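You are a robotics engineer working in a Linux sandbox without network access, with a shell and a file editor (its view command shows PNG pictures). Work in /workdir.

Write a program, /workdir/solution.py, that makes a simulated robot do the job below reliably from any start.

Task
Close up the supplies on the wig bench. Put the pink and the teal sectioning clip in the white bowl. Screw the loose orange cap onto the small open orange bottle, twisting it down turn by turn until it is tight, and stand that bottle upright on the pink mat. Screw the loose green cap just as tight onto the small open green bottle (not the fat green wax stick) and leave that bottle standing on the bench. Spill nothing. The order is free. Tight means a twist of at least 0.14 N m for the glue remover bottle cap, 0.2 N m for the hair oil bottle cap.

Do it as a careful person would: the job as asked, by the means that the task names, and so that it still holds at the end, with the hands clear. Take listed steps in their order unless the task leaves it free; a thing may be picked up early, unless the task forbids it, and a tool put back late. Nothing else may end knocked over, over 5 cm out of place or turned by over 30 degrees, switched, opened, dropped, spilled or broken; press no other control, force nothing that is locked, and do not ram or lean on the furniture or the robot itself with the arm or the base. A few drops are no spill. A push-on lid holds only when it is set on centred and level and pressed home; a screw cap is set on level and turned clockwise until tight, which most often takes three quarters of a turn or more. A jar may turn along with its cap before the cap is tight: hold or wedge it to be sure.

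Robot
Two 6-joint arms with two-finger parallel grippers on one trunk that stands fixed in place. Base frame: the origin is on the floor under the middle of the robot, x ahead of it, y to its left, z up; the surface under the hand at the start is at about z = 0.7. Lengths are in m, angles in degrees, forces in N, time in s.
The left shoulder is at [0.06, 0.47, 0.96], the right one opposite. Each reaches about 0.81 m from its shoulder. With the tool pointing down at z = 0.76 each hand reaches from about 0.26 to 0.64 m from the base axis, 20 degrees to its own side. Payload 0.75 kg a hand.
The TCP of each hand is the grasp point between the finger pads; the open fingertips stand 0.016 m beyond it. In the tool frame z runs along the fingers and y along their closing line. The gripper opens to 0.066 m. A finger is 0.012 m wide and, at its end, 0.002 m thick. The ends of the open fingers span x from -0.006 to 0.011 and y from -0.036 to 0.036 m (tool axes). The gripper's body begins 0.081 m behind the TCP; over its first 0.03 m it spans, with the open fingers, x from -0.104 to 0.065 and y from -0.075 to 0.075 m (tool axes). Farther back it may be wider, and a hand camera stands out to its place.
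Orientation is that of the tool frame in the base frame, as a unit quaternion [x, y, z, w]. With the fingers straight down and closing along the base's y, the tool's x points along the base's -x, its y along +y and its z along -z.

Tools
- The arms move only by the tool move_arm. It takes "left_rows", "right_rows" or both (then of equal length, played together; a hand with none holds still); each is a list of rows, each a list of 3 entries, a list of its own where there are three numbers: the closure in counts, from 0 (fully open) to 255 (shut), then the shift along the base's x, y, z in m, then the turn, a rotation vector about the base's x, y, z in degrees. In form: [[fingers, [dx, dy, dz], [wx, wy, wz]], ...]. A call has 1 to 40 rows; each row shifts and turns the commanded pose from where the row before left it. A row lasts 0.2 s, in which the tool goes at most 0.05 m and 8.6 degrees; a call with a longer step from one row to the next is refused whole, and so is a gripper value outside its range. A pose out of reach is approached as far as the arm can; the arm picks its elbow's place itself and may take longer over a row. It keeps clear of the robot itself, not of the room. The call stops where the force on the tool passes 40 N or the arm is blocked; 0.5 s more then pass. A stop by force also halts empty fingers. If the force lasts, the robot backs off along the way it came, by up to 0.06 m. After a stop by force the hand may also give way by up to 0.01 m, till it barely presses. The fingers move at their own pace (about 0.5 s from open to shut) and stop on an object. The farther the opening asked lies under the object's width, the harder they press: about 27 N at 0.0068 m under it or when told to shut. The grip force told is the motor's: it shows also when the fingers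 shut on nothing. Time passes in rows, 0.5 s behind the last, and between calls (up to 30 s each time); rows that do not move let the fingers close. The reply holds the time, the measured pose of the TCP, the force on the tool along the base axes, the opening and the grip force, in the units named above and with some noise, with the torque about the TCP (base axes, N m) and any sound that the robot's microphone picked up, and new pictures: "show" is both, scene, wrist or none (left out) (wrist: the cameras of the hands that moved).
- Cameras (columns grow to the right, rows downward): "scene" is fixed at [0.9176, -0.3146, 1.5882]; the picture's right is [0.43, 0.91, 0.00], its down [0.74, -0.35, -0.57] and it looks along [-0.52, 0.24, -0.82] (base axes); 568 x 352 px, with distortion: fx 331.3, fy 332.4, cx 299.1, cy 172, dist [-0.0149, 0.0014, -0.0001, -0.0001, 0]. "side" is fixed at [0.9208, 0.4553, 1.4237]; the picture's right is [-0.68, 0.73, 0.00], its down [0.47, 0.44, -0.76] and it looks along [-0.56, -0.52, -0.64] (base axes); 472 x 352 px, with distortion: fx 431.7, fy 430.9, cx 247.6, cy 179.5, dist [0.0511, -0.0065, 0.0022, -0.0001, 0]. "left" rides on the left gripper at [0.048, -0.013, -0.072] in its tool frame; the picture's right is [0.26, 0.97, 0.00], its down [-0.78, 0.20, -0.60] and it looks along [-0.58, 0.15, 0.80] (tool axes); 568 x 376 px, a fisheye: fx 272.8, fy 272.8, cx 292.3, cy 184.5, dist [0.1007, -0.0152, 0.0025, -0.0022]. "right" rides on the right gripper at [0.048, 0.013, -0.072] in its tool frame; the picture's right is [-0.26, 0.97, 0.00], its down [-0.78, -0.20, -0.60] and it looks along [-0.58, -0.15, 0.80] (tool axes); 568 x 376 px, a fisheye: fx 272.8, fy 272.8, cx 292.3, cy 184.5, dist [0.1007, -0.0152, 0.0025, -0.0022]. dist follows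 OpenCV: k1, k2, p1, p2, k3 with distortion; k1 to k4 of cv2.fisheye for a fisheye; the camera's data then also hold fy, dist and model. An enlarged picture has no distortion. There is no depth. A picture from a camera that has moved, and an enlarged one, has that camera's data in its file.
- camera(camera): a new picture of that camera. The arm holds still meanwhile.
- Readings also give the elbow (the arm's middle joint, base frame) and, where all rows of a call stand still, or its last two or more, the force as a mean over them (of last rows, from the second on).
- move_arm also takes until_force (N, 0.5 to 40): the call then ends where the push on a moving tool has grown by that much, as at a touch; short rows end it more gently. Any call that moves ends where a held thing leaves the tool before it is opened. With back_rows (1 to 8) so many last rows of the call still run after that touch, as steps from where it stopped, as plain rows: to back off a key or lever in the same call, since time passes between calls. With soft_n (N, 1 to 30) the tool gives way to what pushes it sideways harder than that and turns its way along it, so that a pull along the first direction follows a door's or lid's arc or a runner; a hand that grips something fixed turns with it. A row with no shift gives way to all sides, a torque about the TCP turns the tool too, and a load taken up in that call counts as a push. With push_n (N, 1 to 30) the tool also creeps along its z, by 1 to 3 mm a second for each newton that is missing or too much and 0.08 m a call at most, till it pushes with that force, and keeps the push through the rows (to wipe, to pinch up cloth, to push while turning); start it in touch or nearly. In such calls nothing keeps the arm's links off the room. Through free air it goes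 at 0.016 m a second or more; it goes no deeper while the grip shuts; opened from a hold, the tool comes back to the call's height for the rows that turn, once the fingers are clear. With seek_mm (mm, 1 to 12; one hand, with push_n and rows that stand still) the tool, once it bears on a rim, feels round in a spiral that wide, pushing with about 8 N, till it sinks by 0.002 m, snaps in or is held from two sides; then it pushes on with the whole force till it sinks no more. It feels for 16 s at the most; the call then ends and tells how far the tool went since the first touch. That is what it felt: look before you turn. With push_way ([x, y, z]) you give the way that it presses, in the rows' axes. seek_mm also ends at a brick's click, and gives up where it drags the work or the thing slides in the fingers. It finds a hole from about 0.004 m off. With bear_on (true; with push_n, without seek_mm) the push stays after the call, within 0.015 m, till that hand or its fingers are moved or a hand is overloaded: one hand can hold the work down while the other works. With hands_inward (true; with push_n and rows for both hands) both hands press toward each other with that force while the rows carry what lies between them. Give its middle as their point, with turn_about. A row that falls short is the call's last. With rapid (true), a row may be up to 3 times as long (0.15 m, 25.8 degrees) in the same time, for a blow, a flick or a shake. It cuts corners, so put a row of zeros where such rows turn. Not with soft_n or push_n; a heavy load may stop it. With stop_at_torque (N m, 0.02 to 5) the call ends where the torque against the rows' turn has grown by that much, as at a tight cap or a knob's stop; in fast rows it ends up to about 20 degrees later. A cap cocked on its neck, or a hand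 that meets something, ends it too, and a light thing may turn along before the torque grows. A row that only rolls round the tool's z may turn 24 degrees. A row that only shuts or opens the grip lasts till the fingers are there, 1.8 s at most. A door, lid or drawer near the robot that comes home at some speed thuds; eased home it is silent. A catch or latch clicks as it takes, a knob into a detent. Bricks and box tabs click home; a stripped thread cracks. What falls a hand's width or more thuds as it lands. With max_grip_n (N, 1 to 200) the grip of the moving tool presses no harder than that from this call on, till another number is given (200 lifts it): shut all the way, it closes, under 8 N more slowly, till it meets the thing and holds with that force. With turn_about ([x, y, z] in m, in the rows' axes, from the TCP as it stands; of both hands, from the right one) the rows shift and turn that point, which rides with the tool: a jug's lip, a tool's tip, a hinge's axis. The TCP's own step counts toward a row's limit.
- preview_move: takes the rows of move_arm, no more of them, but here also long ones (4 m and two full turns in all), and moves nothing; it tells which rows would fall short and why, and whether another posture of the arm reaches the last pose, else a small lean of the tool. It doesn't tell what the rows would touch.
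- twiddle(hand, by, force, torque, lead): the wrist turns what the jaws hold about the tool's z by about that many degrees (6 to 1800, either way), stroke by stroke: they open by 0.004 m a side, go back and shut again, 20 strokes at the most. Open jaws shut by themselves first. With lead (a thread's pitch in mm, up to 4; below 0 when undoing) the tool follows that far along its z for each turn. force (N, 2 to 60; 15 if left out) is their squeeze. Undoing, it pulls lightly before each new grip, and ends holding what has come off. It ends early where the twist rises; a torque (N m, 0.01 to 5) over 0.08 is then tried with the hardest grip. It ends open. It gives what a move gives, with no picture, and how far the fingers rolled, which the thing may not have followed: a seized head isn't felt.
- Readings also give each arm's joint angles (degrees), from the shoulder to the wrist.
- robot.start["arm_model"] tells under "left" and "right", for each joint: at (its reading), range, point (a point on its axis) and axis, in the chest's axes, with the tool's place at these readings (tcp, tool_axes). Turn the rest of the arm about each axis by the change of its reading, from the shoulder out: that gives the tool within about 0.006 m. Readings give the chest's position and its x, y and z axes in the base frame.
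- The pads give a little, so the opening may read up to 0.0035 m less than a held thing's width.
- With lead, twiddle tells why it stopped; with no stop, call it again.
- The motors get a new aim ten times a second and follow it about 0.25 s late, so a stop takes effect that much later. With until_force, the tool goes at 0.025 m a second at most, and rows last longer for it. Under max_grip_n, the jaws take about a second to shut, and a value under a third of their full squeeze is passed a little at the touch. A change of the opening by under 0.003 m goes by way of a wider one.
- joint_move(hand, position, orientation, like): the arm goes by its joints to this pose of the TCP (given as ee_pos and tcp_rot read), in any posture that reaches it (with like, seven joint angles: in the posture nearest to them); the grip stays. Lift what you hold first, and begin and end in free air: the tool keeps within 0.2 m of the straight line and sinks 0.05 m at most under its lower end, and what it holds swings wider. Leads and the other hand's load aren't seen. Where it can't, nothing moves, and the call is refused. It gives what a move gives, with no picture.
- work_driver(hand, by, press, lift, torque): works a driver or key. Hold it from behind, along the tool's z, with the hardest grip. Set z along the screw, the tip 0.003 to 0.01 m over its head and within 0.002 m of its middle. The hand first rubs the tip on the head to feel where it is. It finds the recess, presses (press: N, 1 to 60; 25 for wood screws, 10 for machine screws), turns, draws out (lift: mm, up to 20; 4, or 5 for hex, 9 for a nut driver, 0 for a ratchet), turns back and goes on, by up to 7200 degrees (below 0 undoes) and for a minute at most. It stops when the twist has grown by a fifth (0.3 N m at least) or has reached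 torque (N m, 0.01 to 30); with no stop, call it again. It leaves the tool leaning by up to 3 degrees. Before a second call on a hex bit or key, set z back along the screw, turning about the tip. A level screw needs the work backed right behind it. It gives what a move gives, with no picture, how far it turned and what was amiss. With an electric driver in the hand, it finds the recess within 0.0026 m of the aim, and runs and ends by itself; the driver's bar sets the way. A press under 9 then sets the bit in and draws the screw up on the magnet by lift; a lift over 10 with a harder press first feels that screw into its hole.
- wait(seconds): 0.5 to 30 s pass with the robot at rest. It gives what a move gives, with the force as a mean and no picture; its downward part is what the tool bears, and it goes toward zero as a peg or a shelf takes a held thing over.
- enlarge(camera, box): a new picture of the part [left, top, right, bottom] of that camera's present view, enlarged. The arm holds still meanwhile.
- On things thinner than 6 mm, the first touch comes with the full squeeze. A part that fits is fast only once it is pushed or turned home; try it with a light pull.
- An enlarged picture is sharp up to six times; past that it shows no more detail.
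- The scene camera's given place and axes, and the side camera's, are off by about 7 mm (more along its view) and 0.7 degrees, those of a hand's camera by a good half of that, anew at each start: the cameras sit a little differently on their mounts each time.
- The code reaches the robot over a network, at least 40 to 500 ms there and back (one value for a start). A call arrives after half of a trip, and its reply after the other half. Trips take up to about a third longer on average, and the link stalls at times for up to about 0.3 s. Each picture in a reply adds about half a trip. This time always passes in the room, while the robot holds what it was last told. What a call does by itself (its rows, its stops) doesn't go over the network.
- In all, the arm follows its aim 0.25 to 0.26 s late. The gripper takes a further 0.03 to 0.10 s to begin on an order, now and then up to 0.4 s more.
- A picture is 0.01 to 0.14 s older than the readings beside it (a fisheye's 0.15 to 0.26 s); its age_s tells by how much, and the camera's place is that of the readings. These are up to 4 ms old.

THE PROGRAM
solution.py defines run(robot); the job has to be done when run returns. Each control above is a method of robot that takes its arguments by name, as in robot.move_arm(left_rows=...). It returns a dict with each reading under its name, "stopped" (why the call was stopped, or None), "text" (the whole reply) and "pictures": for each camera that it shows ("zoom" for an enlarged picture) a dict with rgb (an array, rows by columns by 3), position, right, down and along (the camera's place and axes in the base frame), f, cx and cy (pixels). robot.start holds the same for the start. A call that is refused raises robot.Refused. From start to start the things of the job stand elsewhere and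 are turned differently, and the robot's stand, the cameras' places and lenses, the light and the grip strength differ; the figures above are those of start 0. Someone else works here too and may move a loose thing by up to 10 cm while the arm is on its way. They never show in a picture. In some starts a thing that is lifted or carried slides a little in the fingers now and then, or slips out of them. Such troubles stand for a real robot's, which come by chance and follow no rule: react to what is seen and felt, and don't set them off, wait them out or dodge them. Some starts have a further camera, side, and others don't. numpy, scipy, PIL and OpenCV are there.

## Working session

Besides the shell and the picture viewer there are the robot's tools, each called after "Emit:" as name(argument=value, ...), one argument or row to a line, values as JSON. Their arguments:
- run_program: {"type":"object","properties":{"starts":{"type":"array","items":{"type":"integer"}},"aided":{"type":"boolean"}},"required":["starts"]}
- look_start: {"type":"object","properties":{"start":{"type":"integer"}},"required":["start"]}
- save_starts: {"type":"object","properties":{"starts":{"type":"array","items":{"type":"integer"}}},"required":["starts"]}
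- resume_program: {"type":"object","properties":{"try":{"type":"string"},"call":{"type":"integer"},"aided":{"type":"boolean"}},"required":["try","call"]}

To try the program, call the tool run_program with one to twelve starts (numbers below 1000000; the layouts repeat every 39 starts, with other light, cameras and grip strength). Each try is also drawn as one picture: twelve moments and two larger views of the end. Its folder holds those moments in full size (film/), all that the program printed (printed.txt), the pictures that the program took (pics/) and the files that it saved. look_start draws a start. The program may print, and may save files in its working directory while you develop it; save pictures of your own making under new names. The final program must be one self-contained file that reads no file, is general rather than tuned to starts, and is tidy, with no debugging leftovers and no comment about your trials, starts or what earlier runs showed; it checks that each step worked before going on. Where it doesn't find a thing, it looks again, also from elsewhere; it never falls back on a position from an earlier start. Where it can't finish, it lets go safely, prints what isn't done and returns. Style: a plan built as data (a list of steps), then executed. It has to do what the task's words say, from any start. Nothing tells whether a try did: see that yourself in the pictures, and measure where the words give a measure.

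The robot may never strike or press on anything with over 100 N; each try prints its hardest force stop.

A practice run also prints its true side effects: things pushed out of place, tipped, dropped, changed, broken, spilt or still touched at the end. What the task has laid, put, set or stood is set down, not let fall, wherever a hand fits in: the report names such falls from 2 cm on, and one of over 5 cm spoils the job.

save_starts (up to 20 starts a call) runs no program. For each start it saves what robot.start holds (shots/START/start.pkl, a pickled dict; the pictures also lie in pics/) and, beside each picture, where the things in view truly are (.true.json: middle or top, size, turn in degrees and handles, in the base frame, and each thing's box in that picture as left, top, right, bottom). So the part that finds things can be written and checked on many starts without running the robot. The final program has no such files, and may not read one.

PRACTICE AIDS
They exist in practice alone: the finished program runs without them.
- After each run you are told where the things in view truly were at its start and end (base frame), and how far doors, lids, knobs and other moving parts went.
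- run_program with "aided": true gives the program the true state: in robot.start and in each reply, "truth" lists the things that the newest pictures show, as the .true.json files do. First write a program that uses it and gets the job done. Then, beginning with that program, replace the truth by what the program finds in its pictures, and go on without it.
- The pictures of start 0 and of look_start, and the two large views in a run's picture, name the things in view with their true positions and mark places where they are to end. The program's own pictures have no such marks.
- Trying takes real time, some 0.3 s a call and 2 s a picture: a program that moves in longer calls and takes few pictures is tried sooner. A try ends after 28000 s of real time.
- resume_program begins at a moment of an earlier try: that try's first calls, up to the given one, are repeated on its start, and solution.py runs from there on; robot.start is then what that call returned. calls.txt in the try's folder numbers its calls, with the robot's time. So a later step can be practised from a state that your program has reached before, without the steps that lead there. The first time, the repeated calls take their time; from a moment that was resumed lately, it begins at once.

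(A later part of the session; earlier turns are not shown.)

Emit:
run_program(
  starts=[1],
  aided=true,
)

```text
start 1: the program ran to its end; ended at 1275 s after 1071 calls; force stops 9, the hardest at 58 N; side effects: hair oil is still touched; picture: runs/017_start1/film.png
truly, at the start (base frame, m): sectioning clip middle [0.306, 0.273, 0.705], turned 123.0 degrees; tint bowl middle [0.256, -0.091, 0.729], turned -90.0 degrees; sectioning clip middle [0.299, -0.214, 0.705], turned 14.0 degrees; glue remover bottle middle [0.488, 0.221, 0.746], turned -58.0 degrees; heat mat top [0.63, -0.12, 0.703], turned 82.0 degrees; hair oil bottle middle [0.513, 0.068, 0.746], turned -57.0 degrees; pink clip jaw middle [0.306, 0.273, 0.712], turned to -0.0 degrees (shut 0.0, open 28.0); teal clip jaw middle [0.299, -0.214, 0.712], turned to -0.0 degrees (shut 0.0, open 28.0); black clip jaw middle [0.518, 0.36, 0.712], turned to -0.0 degrees (shut 0.0, open 28.0); sectioning clip middle [0.519, 0.36, 0.705], turned -1.0 degrees; wax stick cap middle [0.66, 0.33, 0.806], turned -78.0 degrees; hot comb cord middle [0.437, -0.262, 0.721]; glue remover bottle cap middle [0.59, 0.18, 0.708], turned -90.0 degrees; hair oil bottle cap middle [0.58, 0.1, 0.708], turned -90.0 degrees; green hair wax stick middle [0.66, 0.33, 0.758], turned -78.0 degrees
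truly, at the end (base frame, m): sectioning clip middle [0.269, -0.1, 0.734], turned 98.0 degrees; tint bowl middle [0.257, -0.093, 0.729], turned -91.0 degrees; sectioning clip middle [0.299, -0.214, 0.705], turned 14.0 degrees; glue remover bottle middle [0.621, -0.208, 0.749], turned -114.0 degrees; heat mat top [0.63, -0.12, 0.703], turned 82.0 degrees; hair oil bottle middle [0.409, -0.018, 0.747], turned -67.0 degrees; hair oil bottle cap middle [0.519, -0.074, 0.708], turned -79.0 degrees; pink clip jaw middle [0.268, -0.097, 0.74], turned to -0.0 degrees (shut 0.0, open 28.0); glue remover bottle cap middle [0.474, -0.178, 0.708], turned -139.0 degrees; silicone heat mat middle [0.63, -0.12, 0.701], turned 82.0 degrees; hot comb cord middle [0.443, -0.262, 0.722]; teal clip jaw middle [0.299, -0.214, 0.712], turned to -0.0 degrees (shut 0.0, open 28.0); hot comb dial middle [0.506, -0.322, 0.732], turned to 0.0 degrees (shut 0.0, open 240.0); electric hot comb middle [0.511, -0.341, 0.716], turned -92.0 degrees; edge brush middle [0.766, -0.055, 0.708], turned -80.0 degrees; sectioning clip middle [0.519, 0.36, 0.705], turned -1.0 degrees
truly, parts that move: pink clip jaw turns from 0 (shut) to 28 (open) degrees: -0 at the start, -0 to -0 on the way, -0 at the end; teal clip jaw turns from 0 (shut) to 28 (open) degrees: -0 at the start, -0 to -0 on the way, -0 at the end; black clip jaw turns from 0 (shut) to 28 (open) degrees: -0 at the start, -0 to -0 on the way, -0 at the end; green wax stick twist base turns from 0 (shut) to 540 (open) degrees: -0 at the start, -0 to -0 on the way, -0 at the end; hot comb dial turns from 0 (shut) to 240 (open) degrees: 0 at the start, 0 to 0 on the way, 0 at the end; dryer switch slides from 0 (shut) to 12 (open) mm: 0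 at the start, 0 to 0 on the way, 0 at the end; tweezers arm turns from 0 (shut) to 6 (open) degrees: -0 at the start, -0 to -0 on the way, -0 at the end
to put the teal clip in the bowl: the right arm stopped: stopped in row 6 (right hand): the force on the tool passed its limit at 49 N (the readings are from after the stop); the commanded pose is now the measured one.
Trying to screw the orange cap tight: neither hand can take the orange cap to its place.
Trying to screw the orange cap tight: the orange cap does not show over its bottle.
While letting go: the right arm stopped: stopped in row 3 (right hand): the force on the tool passed its limit at 40 N (the readings are from after the stop); the commanded pose is now the measured one.
While letting go: the right hand met something.
While letting go: the right hand met something.
Trying to screw the orange cap tight: there is no place where both hands reach the orange bottle.
While letting go: the right hand met something.
While letting go: the right hand met something.
While letting go: the right hand met something.
Trying to screw the orange cap tight: there is no place where both hands reach the orange bottle.
While letting go: the right hand met something.
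While letting go: the right hand met something.
While letting go: the right hand met something.
Trying to screw the orange cap tight: there is no place where both hands reach the orange bottle.
While letting go: the right hand met something.
Trying to screw the orange cap tight: the right arm stopped: stopped in row 3 (right hand): the force on the tool passed its limit at 40 N (the readings are from after the stop); the commanded pose is now the measured one.
Trying to screw the green cap tight: the green cap does not show where it was.
Trying to screw the green cap tight: the green cap does not show where it was.
Trying to screw the green cap tight: the green cap does not show where it was.
Trying to screw the green cap tight: the green cap does not show where it was.
Trying to screw the green cap tight: the green cap does not show where it was.
Trying to screw the green cap tight: the right arm stopped: stopped in row 7 (right hand): the force on the tool passed its limit at 40 N (the readings are from after the stop); the commanded pose is now the measured one.
While letting go: the right hand met something.
While letting go: the right hand met something.
While letting go: the right hand met something.
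Done: put the pink clip in the bowl.
NOT DONE: put the teal clip in the bowl.
NOT DONE: screw the orange cap tight.
Done: stand the orange bottle on the mat.
NOT DONE: screw the green cap tight.
```

```bash
cd /workdir; wc -l src/*.py; ls runs | tail -5; ls runs/017_start1
```

```text
  157 src/10_base.py
  257 src/20_view.py
  146 src/30_bench.py
  115 src/35_things.py
  246 src/40_arm.py
  172 src/50_eyes.py
  160 src/60_planner.py
  276 src/70_worker.py
   58 src/80_plan.py
 1587 total
013_start0
014_start0
015_start0
016_start1
017_start1
calls.txt
film
film.png
log.pkl
pics
printed.txt
solution.py
trace.txt
```

```bash
cd /workdir; cat src/10_base.py src/20_view.py src/30_bench.py
```

```text
"""Close up the supplies on the wig bench.

The job is built as a list of steps (make_plan) and then executed (run). The scene camera gives a
map of the bench top. Every picture of a hand camera is matched against that map, which tells where
the hand truly is; things are found by colour and measured by their outlines.
"""
import copy
import itertools
from dataclasses import dataclass, replace
from typing import Callable

import cv2
import numpy as np
from scipy.optimize import least_squares
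from scipy.spatial import cKDTree
from scipy.spatial.transform import Rotation

BENCH = 0.70
UP = np.array([0.0, 0.0, 1.0])

CAP_RADIUS, CAP_HEIGHT = 0.012, 0.016
BOTTLE_RADIUS, BOTTLE_HEIGHT = 0.0172, 0.093
LABEL_BOTTOM, LABEL_TOP = 0.009, 0.0562
COLLAR_RADIUS, COLLAR_HEIGHT = 0.0117, 0.0767
NECK_RADIUS, NECK_FOOT, MOUTH_RADIUS = 0.0096, 0.0782, 0.0079
BOWL_RADIUS, BOWL_FOOT_RADIUS, BOWL_HEIGHT = 0.0655, 0.047, 0.057
CLIP_BACK_WIDTH = 0.013
# From a clip's handle to its tip: the place along it, the height of its back and the width of its underside.
CLIP_SECTIONS = [(-0.055, 0.0216, 0.014), (-0.026, 0.013, 0.0146), (-0.008, 0.013, 0.015), (0.0246, 0.0092, 0.011),
                 (0.0553, 0.0034, 0.0082)]
MAT_HEIGHT = 0.003
SEATED, SCREWED = 0.0835, 0.081  # height of the cap's rim on the bottle

FULL_OPENING = 0.066
FINGERTIP = 0.016


class Trouble(Exception):
    """A step did not work out; it may be tried again."""


# ---------------------------------------------------------------- geometry

def turn(vector):
    """Rotation matrix of a rotation vector in degrees."""
    return Rotation.from_rotvec(vector, degrees=True).as_matrix()


def turn_of(matrix):
    return Rotation.from_matrix(matrix).as_rotvec(degrees=True)


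def about_y(angle):
    c, s = np.cos(np.radians(angle)), np.sin(np.radians(angle))
    return np.array([[c, 0, s], [0, 1, 0], [-s, 0, c]])


def about_z(angle):
    c, s = np.cos(np.radians(angle)), np.sin(np.radians(angle))
    return np.array([[c, -s, 0], [s, c, 0], [0, 0, 1]])


def heading(angle):
    """Level unit vector(s) at an angle in degrees."""
    a = np.radians(angle)
    return np.stack([np.cos(a), np.sin(a), np.zeros_like(a)], -1)


def bearing(vector):
    return np.degrees(np.arctan2(vector[..., 1], vector[..., 0]))


def wrap(angle, period=360.0):
    return (angle + period / 2) % period - period / 2


def norm(vector):
    return np.linalg.norm(vector, axis=-1)


def unit(vector):
    return vector / (norm(vector)[..., None] + 1e-12)


def apart(a, b):
    """Distance seen from above."""
    return norm((a - b)[..., :2])


def over(point, height):
    """The point at that height over the bench."""
    return np.array([point[0], point[1], BENCH + height])


def tilt_of(axis):
    return np.degrees(np.arccos(np.clip(axis[2], -1, 1)))


def first(entry):
    return entry[0]


def lattice(*axes):
    return np.array(list(itertools.product(*axes)), float)


def span(half, step):
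    return np.arange(-half, half + step / 2, step)


def ring(radius, heights, angles=range(0, 360, 30)):
    return np.array([radius * heading(float(angle)) + height * UP for angle in angles for height in heights])


def filled(corners):
    """Points all through the convex body with these corners."""
    starts, ends = np.triu_indices(len(corners), 1)
    return np.linspace(corners[starts], corners[ends], 7).reshape(-1, 3)


@dataclass(eq=False)
class Pose:
    p: np.ndarray
    R: np.ndarray

    def __matmul__(self, other):
        return Pose(self.p + self.R @ other.p, self.R @ other.R)

    def __call__(self, points):
        return self.p + np.asarray(points) @ self.R.T

    def inverse(self):
        return Pose(-self.R.T @ self.p, self.R.T)

    def shifted(self, shift):
        return Pose(self.p + shift, self.R)

    def turned(self, rotation, centre):
        return Pose(centre + rotation @ (self.p - centre), rotation @ self.R)

    def nudged(self, change):
        """Shifted by change[:3] (mm) and turned by change[3:] (degrees)."""
        return Pose(self.p + change[:3] / 1000, turn(change[3:]) @ self.R)

    def along(self, distance):
        """Shifted along its own z."""
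        return self.shifted(distance * self.R[:, 2])

    def rolled(self, angle):
        """Turned about its own z."""
        return Pose(self.p, self.R @ about_z(angle))


def upright(point, yaw=0.0):
    return Pose(np.array(point, float), about_z(yaw))


# ---------------------------------------------------------------- pictures

WOOD_CHROMA = np.array([0.13, -0.11], np.float32)
# Hue angle, its tolerance and the least saturation, in the plane of log(R/G) and log(B/G).
HUES = {"orange": (298, 18, 0.38), "green": (214, 18, 0.19), "teal": (178, 17, 0.16), "pink": (27, 22, 0.22)}


def blur(image, sigma):
    return cv2.GaussianBlur(image, (0, 0), sigma)


def shrink(image, factor):
    return image if factor == 1 else cv2.resize(image, None, fx=1 / factor, fy=1 / factor, interpolation=cv2.INTER_AREA)


def erode(mask, size):
    return cv2.erode(mask.astype(np.uint8), np.ones((size, size), np.uint8)) > 0


def opened(mask, size):
    return cv2.morphologyEx(mask.astype(np.uint8), cv2.MORPH_OPEN, np.ones((size, size), np.uint8))


def pick(image, pixels):
    """The image's values at fractional pixels; zero outside it."""
    flat = pixels.reshape(-1, 2).astype(np.float32)
    padded = np.resize(flat, (len(flat) // 512 + 1, 512, 2))
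    values = cv2.remap(image, padded, None, cv2.INTER_LINEAR)
    return values.reshape((-1,) + image.shape[2:])[:len(flat)].reshape(pixels.shape[:-1] + image.shape[2:])


class View:
    """A picture with its camera. `free` is 1 where the robot does not hide the scene."""

    def __init__(self, picture, camera=None):
        self.camera = camera
        axes = np.array([picture["right"], picture["down"], picture["along"]], float).T
        self.pose = Pose(np.array(picture["position"], float), Rotation.from_matrix(axes).as_matrix())
        self.focal = np.array([picture["f"], picture.get("fy", picture["f"])])
        self.centre = np.array([picture["cx"], picture["cy"]])
        self.model, self.dist = picture.get("model"), picture.get("dist")
        self.rgb = np.asarray(picture["rgb"])
        red, green, blue = cv2.split(np.log(blur(self.rgb.astype(np.float32), 0.6) + 20))
        self.tones = cv2.merge([(red + green + blue) / 3, red - green, blue - green])
        self.wood = np.array([5.0, *WOOD_CHROMA], np.float32)
        self.free = np.zeros(self.rgb.shape[:2], np.float32)
        self.free[2:-2, 2:-2] = 1
        if self.model == "fisheye":
            rows, columns = np.indices(self.free.shape)
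            self.free[np.hypot(columns - self.centre[0], rows - self.centre[1]) > 1.15 * self.focal[0]] = 0

    def project(self, points):
        local = (points - self.pose.p) @ self.pose.R
        k = self.dist
        if self.model == "fisheye":
            radius = np.hypot(local[..., 0], local[..., 1]) + 1e-12
            angle = np.minimum(np.arctan2(radius, local[..., 2]), 1.5)
            flat = local[..., :2] * (angle * np.polyval([*k[::-1], 1], angle ** 2) / radius)[..., None]
        else:
            flat = np.clip(local[..., :2] / np.maximum(local[..., 2:], 1e-3), -20, 20)
            if k is not None:
                x, y = flat[..., 0], flat[..., 1]
                square = np.minimum(x * x + y * y, 2)
                gain = np.polyval([k[4], k[1], k[0], 1], square)
                flat = np.stack([x * gain + 2 * k[2] * x * y + k[3] * (square + 2 * x * x),
                                 y * gain + 2 * k[3] * x * y + k[2] * (square + 2 * y * y)], -1)
        return flat * self.focal + self.centre

    def scale(self, point):
        """Pixels per metre at that point."""
        return self.focal[0] / norm(point - self.pose.p)

    def sees(self, points):
        return pick(self.free, self.project(points)) > 0.99

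    def hide(self, points, margin=0.0):
        """Marks the convex body round these points as hiding the scene."""
        points = points[(points - self.pose.p) @ self.pose.R[:, 2] > 0.005]
        if len(points) > 2:
            hull = cv2.convexHull(np.round(self.project(points)).astype(np.int32))
            cv2.fillConvexPoly(self.free, hull, 0)
            cv2.polylines(self.free, [hull], True, 0, 1 + int(2 * margin * self.scale(points.mean(0))))

    def without(self, things, margin=0.003):
        view = copy.copy(self)
        view.free = self.free.copy()
        for thing in things:
            view.hide(thing.points(), margin)
        return view

    def strength(self, colour):
        """How much of that colour each pixel has."""
        light = self.tones[..., 0] - self.wood[0]
        if colour in ("light", "dark"):
            return light if colour == "light" else -light
        chroma = self.tones[..., 1:] - self.wood[1:] + WOOD_CHROMA
        along, across = (chroma @ heading(HUES[colour][0] + a)[:2].astype(np.float32) for a in (0, 90))
        return np.maximum(along - 0.5 * np.abs(across), 0)

    def mask(self, colour):
        """1 where a pixel has that colour, else 0."""
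        light = self.tones[..., 0] - self.wood[0]
        chroma = self.tones[..., 1:] - self.wood[1:] + WOOD_CHROMA
        if colour == "white":
            found = (norm(chroma) < 0.1) & (light > -0.15)
        elif colour == "wood":
            found = (norm(chroma - WOOD_CHROMA) < 0.085) & (light > -0.5)
        elif colour == "plain":
            found = self.mask("white") + self.mask("wood") > 0
        else:
            hue, tolerance, saturation = HUES[colour]
            found = (np.abs(wrap(bearing(chroma) - hue)) < tolerance) & (norm(chroma) > saturation)
        return found.astype(np.float32)


# ---------------------------------------------------------------- outlines
# An outline is a list of (points, tangents, outward directions, colour inside), in the thing's frame.

def arc(radius, height, angles, colour, outward=None):
    radial = heading(angles)
    out = radial if outward is None else np.broadcast_to(outward, radial.shape)
    return radius * radial + height * UP, heading(angles + 90), out, colour


def segment(start, end, outward, colour, count=10):
    points = np.linspace(start, end, count)
    return points, np.broadcast_to(unit(points[-1] - points[0]), points.shape), \
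        np.broadcast_to(outward, points.shape), colour


def flanks(radius, bottom, top, eye, colour):
    """The two sides of an upright cylinder as the eye sees them."""
    half = np.degrees(np.arccos(min(radius / norm(eye[:2]), 1)))
    sides = heading(bearing(eye) + np.array([-half, half]))
    return [segment(radius * side + bottom * UP, radius * side + top * UP, side, colour) for side in sides]


def cap_outline(colour, eye):
    near = bearing(eye) + np.linspace(-75, 75, 21)
    return [arc(CAP_RADIUS, 0, near + (0 if eye[2] > 0 else 180), colour, -UP),
            arc(CAP_RADIUS - 0.0003, CAP_HEIGHT - 0.0002, near + (180 if eye[2] > CAP_HEIGHT else 0), colour, UP),
            *flanks(CAP_RADIUS, 0.001, CAP_HEIGHT - 0.001, eye, colour)]


def body_outline(colour, eye):
    near = bearing(eye) + np.linspace(-60, 60, 17)
    return [arc(BOTTLE_RADIUS, LABEL_BOTTOM, near, colour, -UP), arc(BOTTLE_RADIUS, LABEL_TOP, near, colour, UP),
            *flanks(BOTTLE_RADIUS, LABEL_BOTTOM + 0.003, LABEL_TOP - 0.008, eye, colour)]


def bottle_outline(colour, eye):
    near, around = bearing(eye) + np.linspace(-70, 70, 17), np.arange(0.0, 360, 12)
    mouth = (arc(MOUTH_RADIUS, BOTTLE_HEIGHT, around, "light", -heading(around)) if eye[2] > BOTTLE_HEIGHT
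             else arc(NECK_RADIUS, BOTTLE_HEIGHT, near, "light", UP))
    return body_outline(colour, eye) + [
        arc(COLLAR_RADIUS, COLLAR_HEIGHT, near, colour, -UP), arc(NECK_RADIUS, NECK_FOOT, near, colour, UP), mouth]


def closed_outline(colour, eye):
    cap = cap_outline(colour, eye - SCREWED * UP)
    return body_outline(colour, eye) + [(points + SCREWED * UP, *rest) for points, *rest in cap[1:]]


def bowl_outline(colour, eye):
    return [arc(BOWL_RADIUS, BOWL_HEIGHT - 0.0005, np.arange(0.0, 360, 5), "light")]


def clip_corners(side):
    """The upper and the lower edge of one side of a clip."""
    x, height, width = np.transpose(CLIP_SECTIONS)
    return np.c_[x, np.full_like(x, side * CLIP_BACK_WIDTH / 2), height], np.c_[x, side * width / 2, np.zeros_like(x)]


def clip_outline(colour, eye):
    parts = []
    for side in (-1, 1):
        upper, lower = clip_corners(side)
        spread = [side * (edge - eye)[:, 1:2] / (eye - edge)[:, 2:] for edge in (upper, lower)]
        rim = np.where(spread[0] > spread[1], upper, lower)
        parts += [segment(start, end, [0, side, 0], colour, 5) for start, end in zip(rim, rim[1:])]
    for index, end in ((0, -1), (-1, 1)):
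        x, _, z = (upper if end * (upper[index, 0] - eye[0]) > 0 else lower)[index]
        parts.append(segment([x, -0.004, z], [x, 0.004, z], [end, 0, 0], colour, 6))
    return parts


FINGER_EDGES = [((0.0094, 0.0031, 0.0135), (0.0131, 0.0099, -0.0040), (1, 0, 0)),
                ((0.0070, -0.0005, 0.0158), (0.0, -0.0005, 0.0158), (0, -1, 0)),
                ((-0.0014, -0.0002, 0.0135), (-0.0098, 0.0021, -0.0100), (0, -1, 0))]


def finger_outline(colour, eye):
    """The ends of the fully open fingers."""
    inner = np.array([0, FULL_OPENING / 2, 0])
    return [segment((start + inner) * side, (end + inner) * side, outward * side, colour)
            for start, end, outward in np.array(FINGER_EDGES) for side in ([1, 1, 1], [1, -1, 1])]


def find_edges(view, outline, pose, reach, channels):
    """For each visible outline point: the point, the edge's pixel near it, its normal and its contrast."""
    found = []
    for points, tangents, outward, colour in outline:
        if colour not in channels:
            channels[colour] = blur(view.strength(colour), 0.8)
        pixels = view.project(pose(points))
        normals = unit(view.project(pose(points + 1e-4 * tangents)) - pixels)[:, ::-1] * [1, -1]
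        normals *= np.sign(((view.project(pose(points + 1e-4 * outward)) - pixels) * normals).sum(1))[:, None]
        half = max(reach * view.scale(pose.p), 2.5)
        steps = span(half, 0.25)
        line = pixels[:, None] + steps[:, None] * normals[:, None]
        inside, outside = (pick(channels[colour], line + side * normals[:, None]) for side in (-1.5, 1.5))
        fall = inside - outside
        best = (fall * (1 - 0.4 * (steps / half) ** 2)).argmax(1)
        index = np.arange(len(points))
        seen = pick(view.free, pixels) > 0.99
        found.append([part[seen] for part in (points, line[index, best], normals, fall[index, best])])
    return [np.concatenate(part) for part in zip(*found)]


def search_outline(view, outline, colour, pose, shifts):
    """The pose, among those so shifted, whose outline has the most contrast."""
    contrast = np.zeros(len(shifts))
    for points, _, outward, inside in outline(colour, pose.inverse()(view.pose.p)):
        channel = blur(view.strength(inside), max(0.0005 * view.scale(pose.p), 0.8))
        inner, outer = (view.project(pose(points + side * outward) + shifts[:, None]) for side in (-0.0012, 0.0012))
        contrast += (np.clip(pick(channel, inner) - pick(channel, outer), -0.3, 0.3) * pick(view.free, outer)).sum(1)
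    return pose.shifted(shifts[contrast.argmax()])


def fit_outline(view, outline, colour, pose, leeway, reach=0.004, tolerance=0.0006):
    """Moves the pose, within its leeway (mm and degrees), till the outline lies on the picture's edges.

    Returns the pose and the share of the outline that was found there.
    """
    change, channels, support = np.zeros(6), {}, 0.0
    leeway = np.maximum(leeway, 1e-3)
    slack = max(tolerance / 2 * view.scale(pose.p), 0.6)
    for share in (1, 0.6, 0.35, 0.2, 0.2):
        now = pose.nudged(change)
        points, edges, normals, contrast = find_edges(
            view, outline(colour, now.inverse()(view.pose.p)), now, reach * share, channels)
        weight = np.clip((contrast - 0.02) / 0.06, 0, 1)
        if weight.sum() < 8:
            return pose, 0.0

        def misses(x):
            return ((view.project(pose.nudged(x * leeway)(points)) - edges) * normals).sum(1) / slack

        x = change / leeway
        for softness in (6, 3, 1.5) if share > 0.5 else (2, 1):
            trust = np.sqrt(weight / (1 + (misses(x) / softness / max(1, 4 * share)) ** 2))
            x = least_squares(lambda y: np.r_[trust * misses(y), y], x, method="lm", max_nfev=30).x
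        change = x * leeway
        support = np.mean(weight * (np.abs(misses(x)) < 2))
    return pose.nudged(change), support


# ---------------------------------------------------------------- the bench map

CELL = 0.0015
LEVELS = (8, 4, 2, 1)
TALLEST = 0.13
TRUNK_FRONT = 0.175


def texture(tones, valid):
    """Band-passed tones of even contrast."""
    weight = valid.astype(np.float32)[..., None]
    fine, coarse = (blur(tones * weight, s) / (blur(weight, s)[..., None] + 1e-4) for s in (1.2, 3.6))
    band = (fine - coarse) * weight
    power = blur((band * band).sum(2), 3.6) / (blur(weight, 3.6) + 1e-4)
    return band / np.sqrt(power + 1.5e-5)[..., None]


class Bench:
    """The bench top as seen from above: its texture, its extent, and what lies and stands on it."""

    def __init__(self):
        x, y = np.meshgrid(0.11 + CELL * np.arange(544), -0.84 + CELL * np.arange(1120), indexing="ij")
        points = np.dstack([x, y, np.full_like(x, BENCH)]).astype(np.float32)
        self.points = {level: shrink(points, level) for level in LEVELS}
        self.total = {level: np.zeros_like(self.points[level]) for level in LEVELS}
        self.weight = {level: np.zeros_like(self.points[level][..., :1]) for level in LEVELS}
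        self.ground = self.points[4]
        self.heights = np.full(self.ground.shape[:2], TALLEST, np.float32)
        self.top = np.zeros(self.heights.shape, np.uint8)
        self.votes = {name: np.zeros_like(self.heights) for name in ("all", "plain", "pink")}

    def flatten(self, view, level, window):
        """The view's tones on a window of the map, and where they are valid."""
        finer = max(level // 2, 1)
        points = self.points[finer][tuple(slice(a // finer, b // finer) for a, b in window)]
        pixels = view.project(points).astype(np.float32)
        steep = apart(points, view.pose.p) < 3 * (view.pose.p[2] - BENCH)
        tones, free = (cv2.remap(image, pixels, None, cv2.INTER_LINEAR) for image in (view.tones, view.free))
        return shrink(tones, level // finer), shrink(free * steep, level // finer) > 0.99

    def window(self, view):
        """The rows and columns of the map that the view shows, or None."""
        whole = [(0, size) for size in self.points[1].shape[:2]]
        cells = np.argwhere(self.flatten(view, 8, whole)[1]) * 8
        if len(cells) < 30:
            return None
        return [(max(low - 16, 0), min(high + 24, size)) for low, high, (_, size) in zip(cells.min(0), cells.max(0), whole)]

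    def wood_tone(self, view, middle):
        points = self.ground[(apart(self.ground, middle) < 0.3) & view.sees(self.ground)]
        tones = pick(view.tones, view.project(points))
        tones = tones[tones[:, 0] > 4.4]
        return np.median(tones, 0) if len(tones) > 100 else view.wood

    def add(self, view):
        """Takes the view's texture into the map; bare wood counts most."""
        window = self.window(view)
        for level in LEVELS if window else ():
            tones, valid = self.flatten(view, level, window)
            wooden = (norm(tones[..., 1:] - view.wood[1:]) < 0.06) & (np.abs(tones[..., 0] - view.wood[0]) < 0.3)
            weight = (valid * (0.2 + blur(wooden.astype(np.float32), 3) ** 2))[..., None]
            part = tuple(slice(a // level, b // level) for a, b in window)
            self.total[level][part] += weight * texture(tones, valid)
            self.weight[level][part] += weight

    def register(self, view):
        """Corrects the view's pose by matching it to the map. Returns the share and the points that match."""
        window, start, share, matched = self.window(view), view.pose, 0.0, None
        prior = np.diag(1 / np.square([20, 20, 20, 4, 4, 4]))
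        for level, rounds in zip(LEVELS, (7, 4, 4, 3) if window else ()):
            part = tuple(slice(a // level, b // level) for a, b in window)
            known = self.weight[level][part][..., 0] > 0
            mapped = self.total[level][part] / (self.weight[level][part] + 1e-6)
            mapped /= np.sqrt(blur((mapped ** 2).sum(2), 4) + 0.05)[..., None]
            for _ in range(rounds):
                tones, valid = self.flatten(view, level, window)
                valid &= known
                shown = texture(tones, valid)
                both, old, new = (blur(a.sum(2) * valid, 4) for a in (mapped * shown, mapped ** 2, shown ** 2))
                alike = np.clip(both / np.sqrt(old * new + 1e-4) + (0.5 if level == 8 else 0), 0, 1)
                weight = (alike if level == 8 else alike ** 2 / (1.1 - alike)) * erode(valid, 5) / 60
                used = weight > 3e-4
                rays = (self.points[level][part][used] - view.pose.p)[:, None]
                dx, dy = (slope[used] for slope in np.gradient((mapped + shown) / 2, CELL * level, axis=(0, 1)))
                shift = np.stack([dx, dy, -(dx * rays[..., 0] + dy * rays[..., 1]) / rays[..., 2]], -1)
                jacobian = np.concatenate([shift / 1000, np.radians(np.cross(rays, shift))], -1).reshape(-1, 6)
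                weighted = jacobian.T * np.repeat(weight[used], 3)
                so_far = np.r_[1000 * (view.pose.p - start.p), turn_of(view.pose.R @ start.R.T)]
                view.pose = view.pose.nudged(np.linalg.solve(
                    weighted @ jacobian + prior, weighted @ (shown - mapped)[used].ravel() - prior @ so_far))
            share = np.sum(valid & (alike > 0.6)) / max(valid.sum(), 3000)
            matched = self.points[level][part][erode(valid & (alike > 0.5), 21)]
        return share, matched

    def extend(self, points):
        """Notes that these points lie on the bench top, which is convex."""
        cells = np.r_[np.argwhere(self.top)[:, ::-1], self.cells(points)].astype(np.int32)
        if len(cells):
            cv2.fillConvexPoly(self.top, cv2.convexHull(cells), 1)

    def learn(self, view, things):
        """Notes what else than these things the view shows. What it looks through, to wood or mat, is free."""
        view = view.without(things)
        clear = erode((view.mask("wood") + opened(view.mask("pink"), 15)) * view.free, 3).astype(np.float32)
        for height in np.arange(0, TALLEST, 0.01):
            unsure = self.heights > height
            through = pick(clear, view.project(self.ground[unsure] + (height + 0.003) * UP)) > 0.99
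            self.heights[unsure] = np.where(through, height, self.heights[unsure])
        for thing in things:
            self.heights[apart(self.ground, thing.pose.p) < thing.shape.radius + 0.025] = 0
        pixels = view.project(self.points[2] + 0.003 * UP)
        seen = shrink(pick(view.free, pixels), 2) > 0.99
        seen &= apart(self.ground, view.pose.p) < 1.7 * (view.pose.p[2] - BENCH)
        weight = seen / np.maximum(norm(self.ground - view.pose.p), 0.2) ** 2
        for name, votes in self.votes.items():
            votes += weight * (1 if name == "all" else shrink(pick(view.mask(name), pixels), 2)) - 0.2 * seen * votes

    def cells(self, points):
        """Where points lie on `ground`, as pixels."""
        return (points - self.ground[0, 0])[..., 1::-1] / (4 * CELL)

    def covered(self):
        return self.votes["plain"] < 0.6 * self.votes["all"]

    def tall_points(self):
        tall = np.where(self.ground[..., 0] < TRUNK_FRONT, TALLEST, self.heights * opened(self.heights > 0.025, 2))
        return np.concatenate([self.ground[tall > height] + height * UP for height in np.arange(0.005, TALLEST, 0.02)])

    def low_points(self):
        return self.ground[self.covered()] + 0.003 * UP

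    def depth(self, region):
        """How far each cell lies inside the region."""
        return 4 * CELL * cv2.distanceTransform(np.pad(region, 1).astype(np.uint8), cv2.DIST_L2, 5)[1:-1, 1:-1]

    def bare(self):
        """For each cell, the radius of the bare bench round it."""
        return np.minimum(self.depth(~self.covered()), self.depth(self.top) - 0.01)

    def mat(self):
        """For each cell, how far it lies inside the mat, the largest pink patch."""
        depth = self.depth(self.votes["pink"] > 0.5 * self.votes["all"])
        count, labels = cv2.connectedComponents((depth > 0.026).astype(np.uint8))
        return depth * (labels == max(range(1, count), key=lambda label: np.sum(labels == label), default=-1))
```

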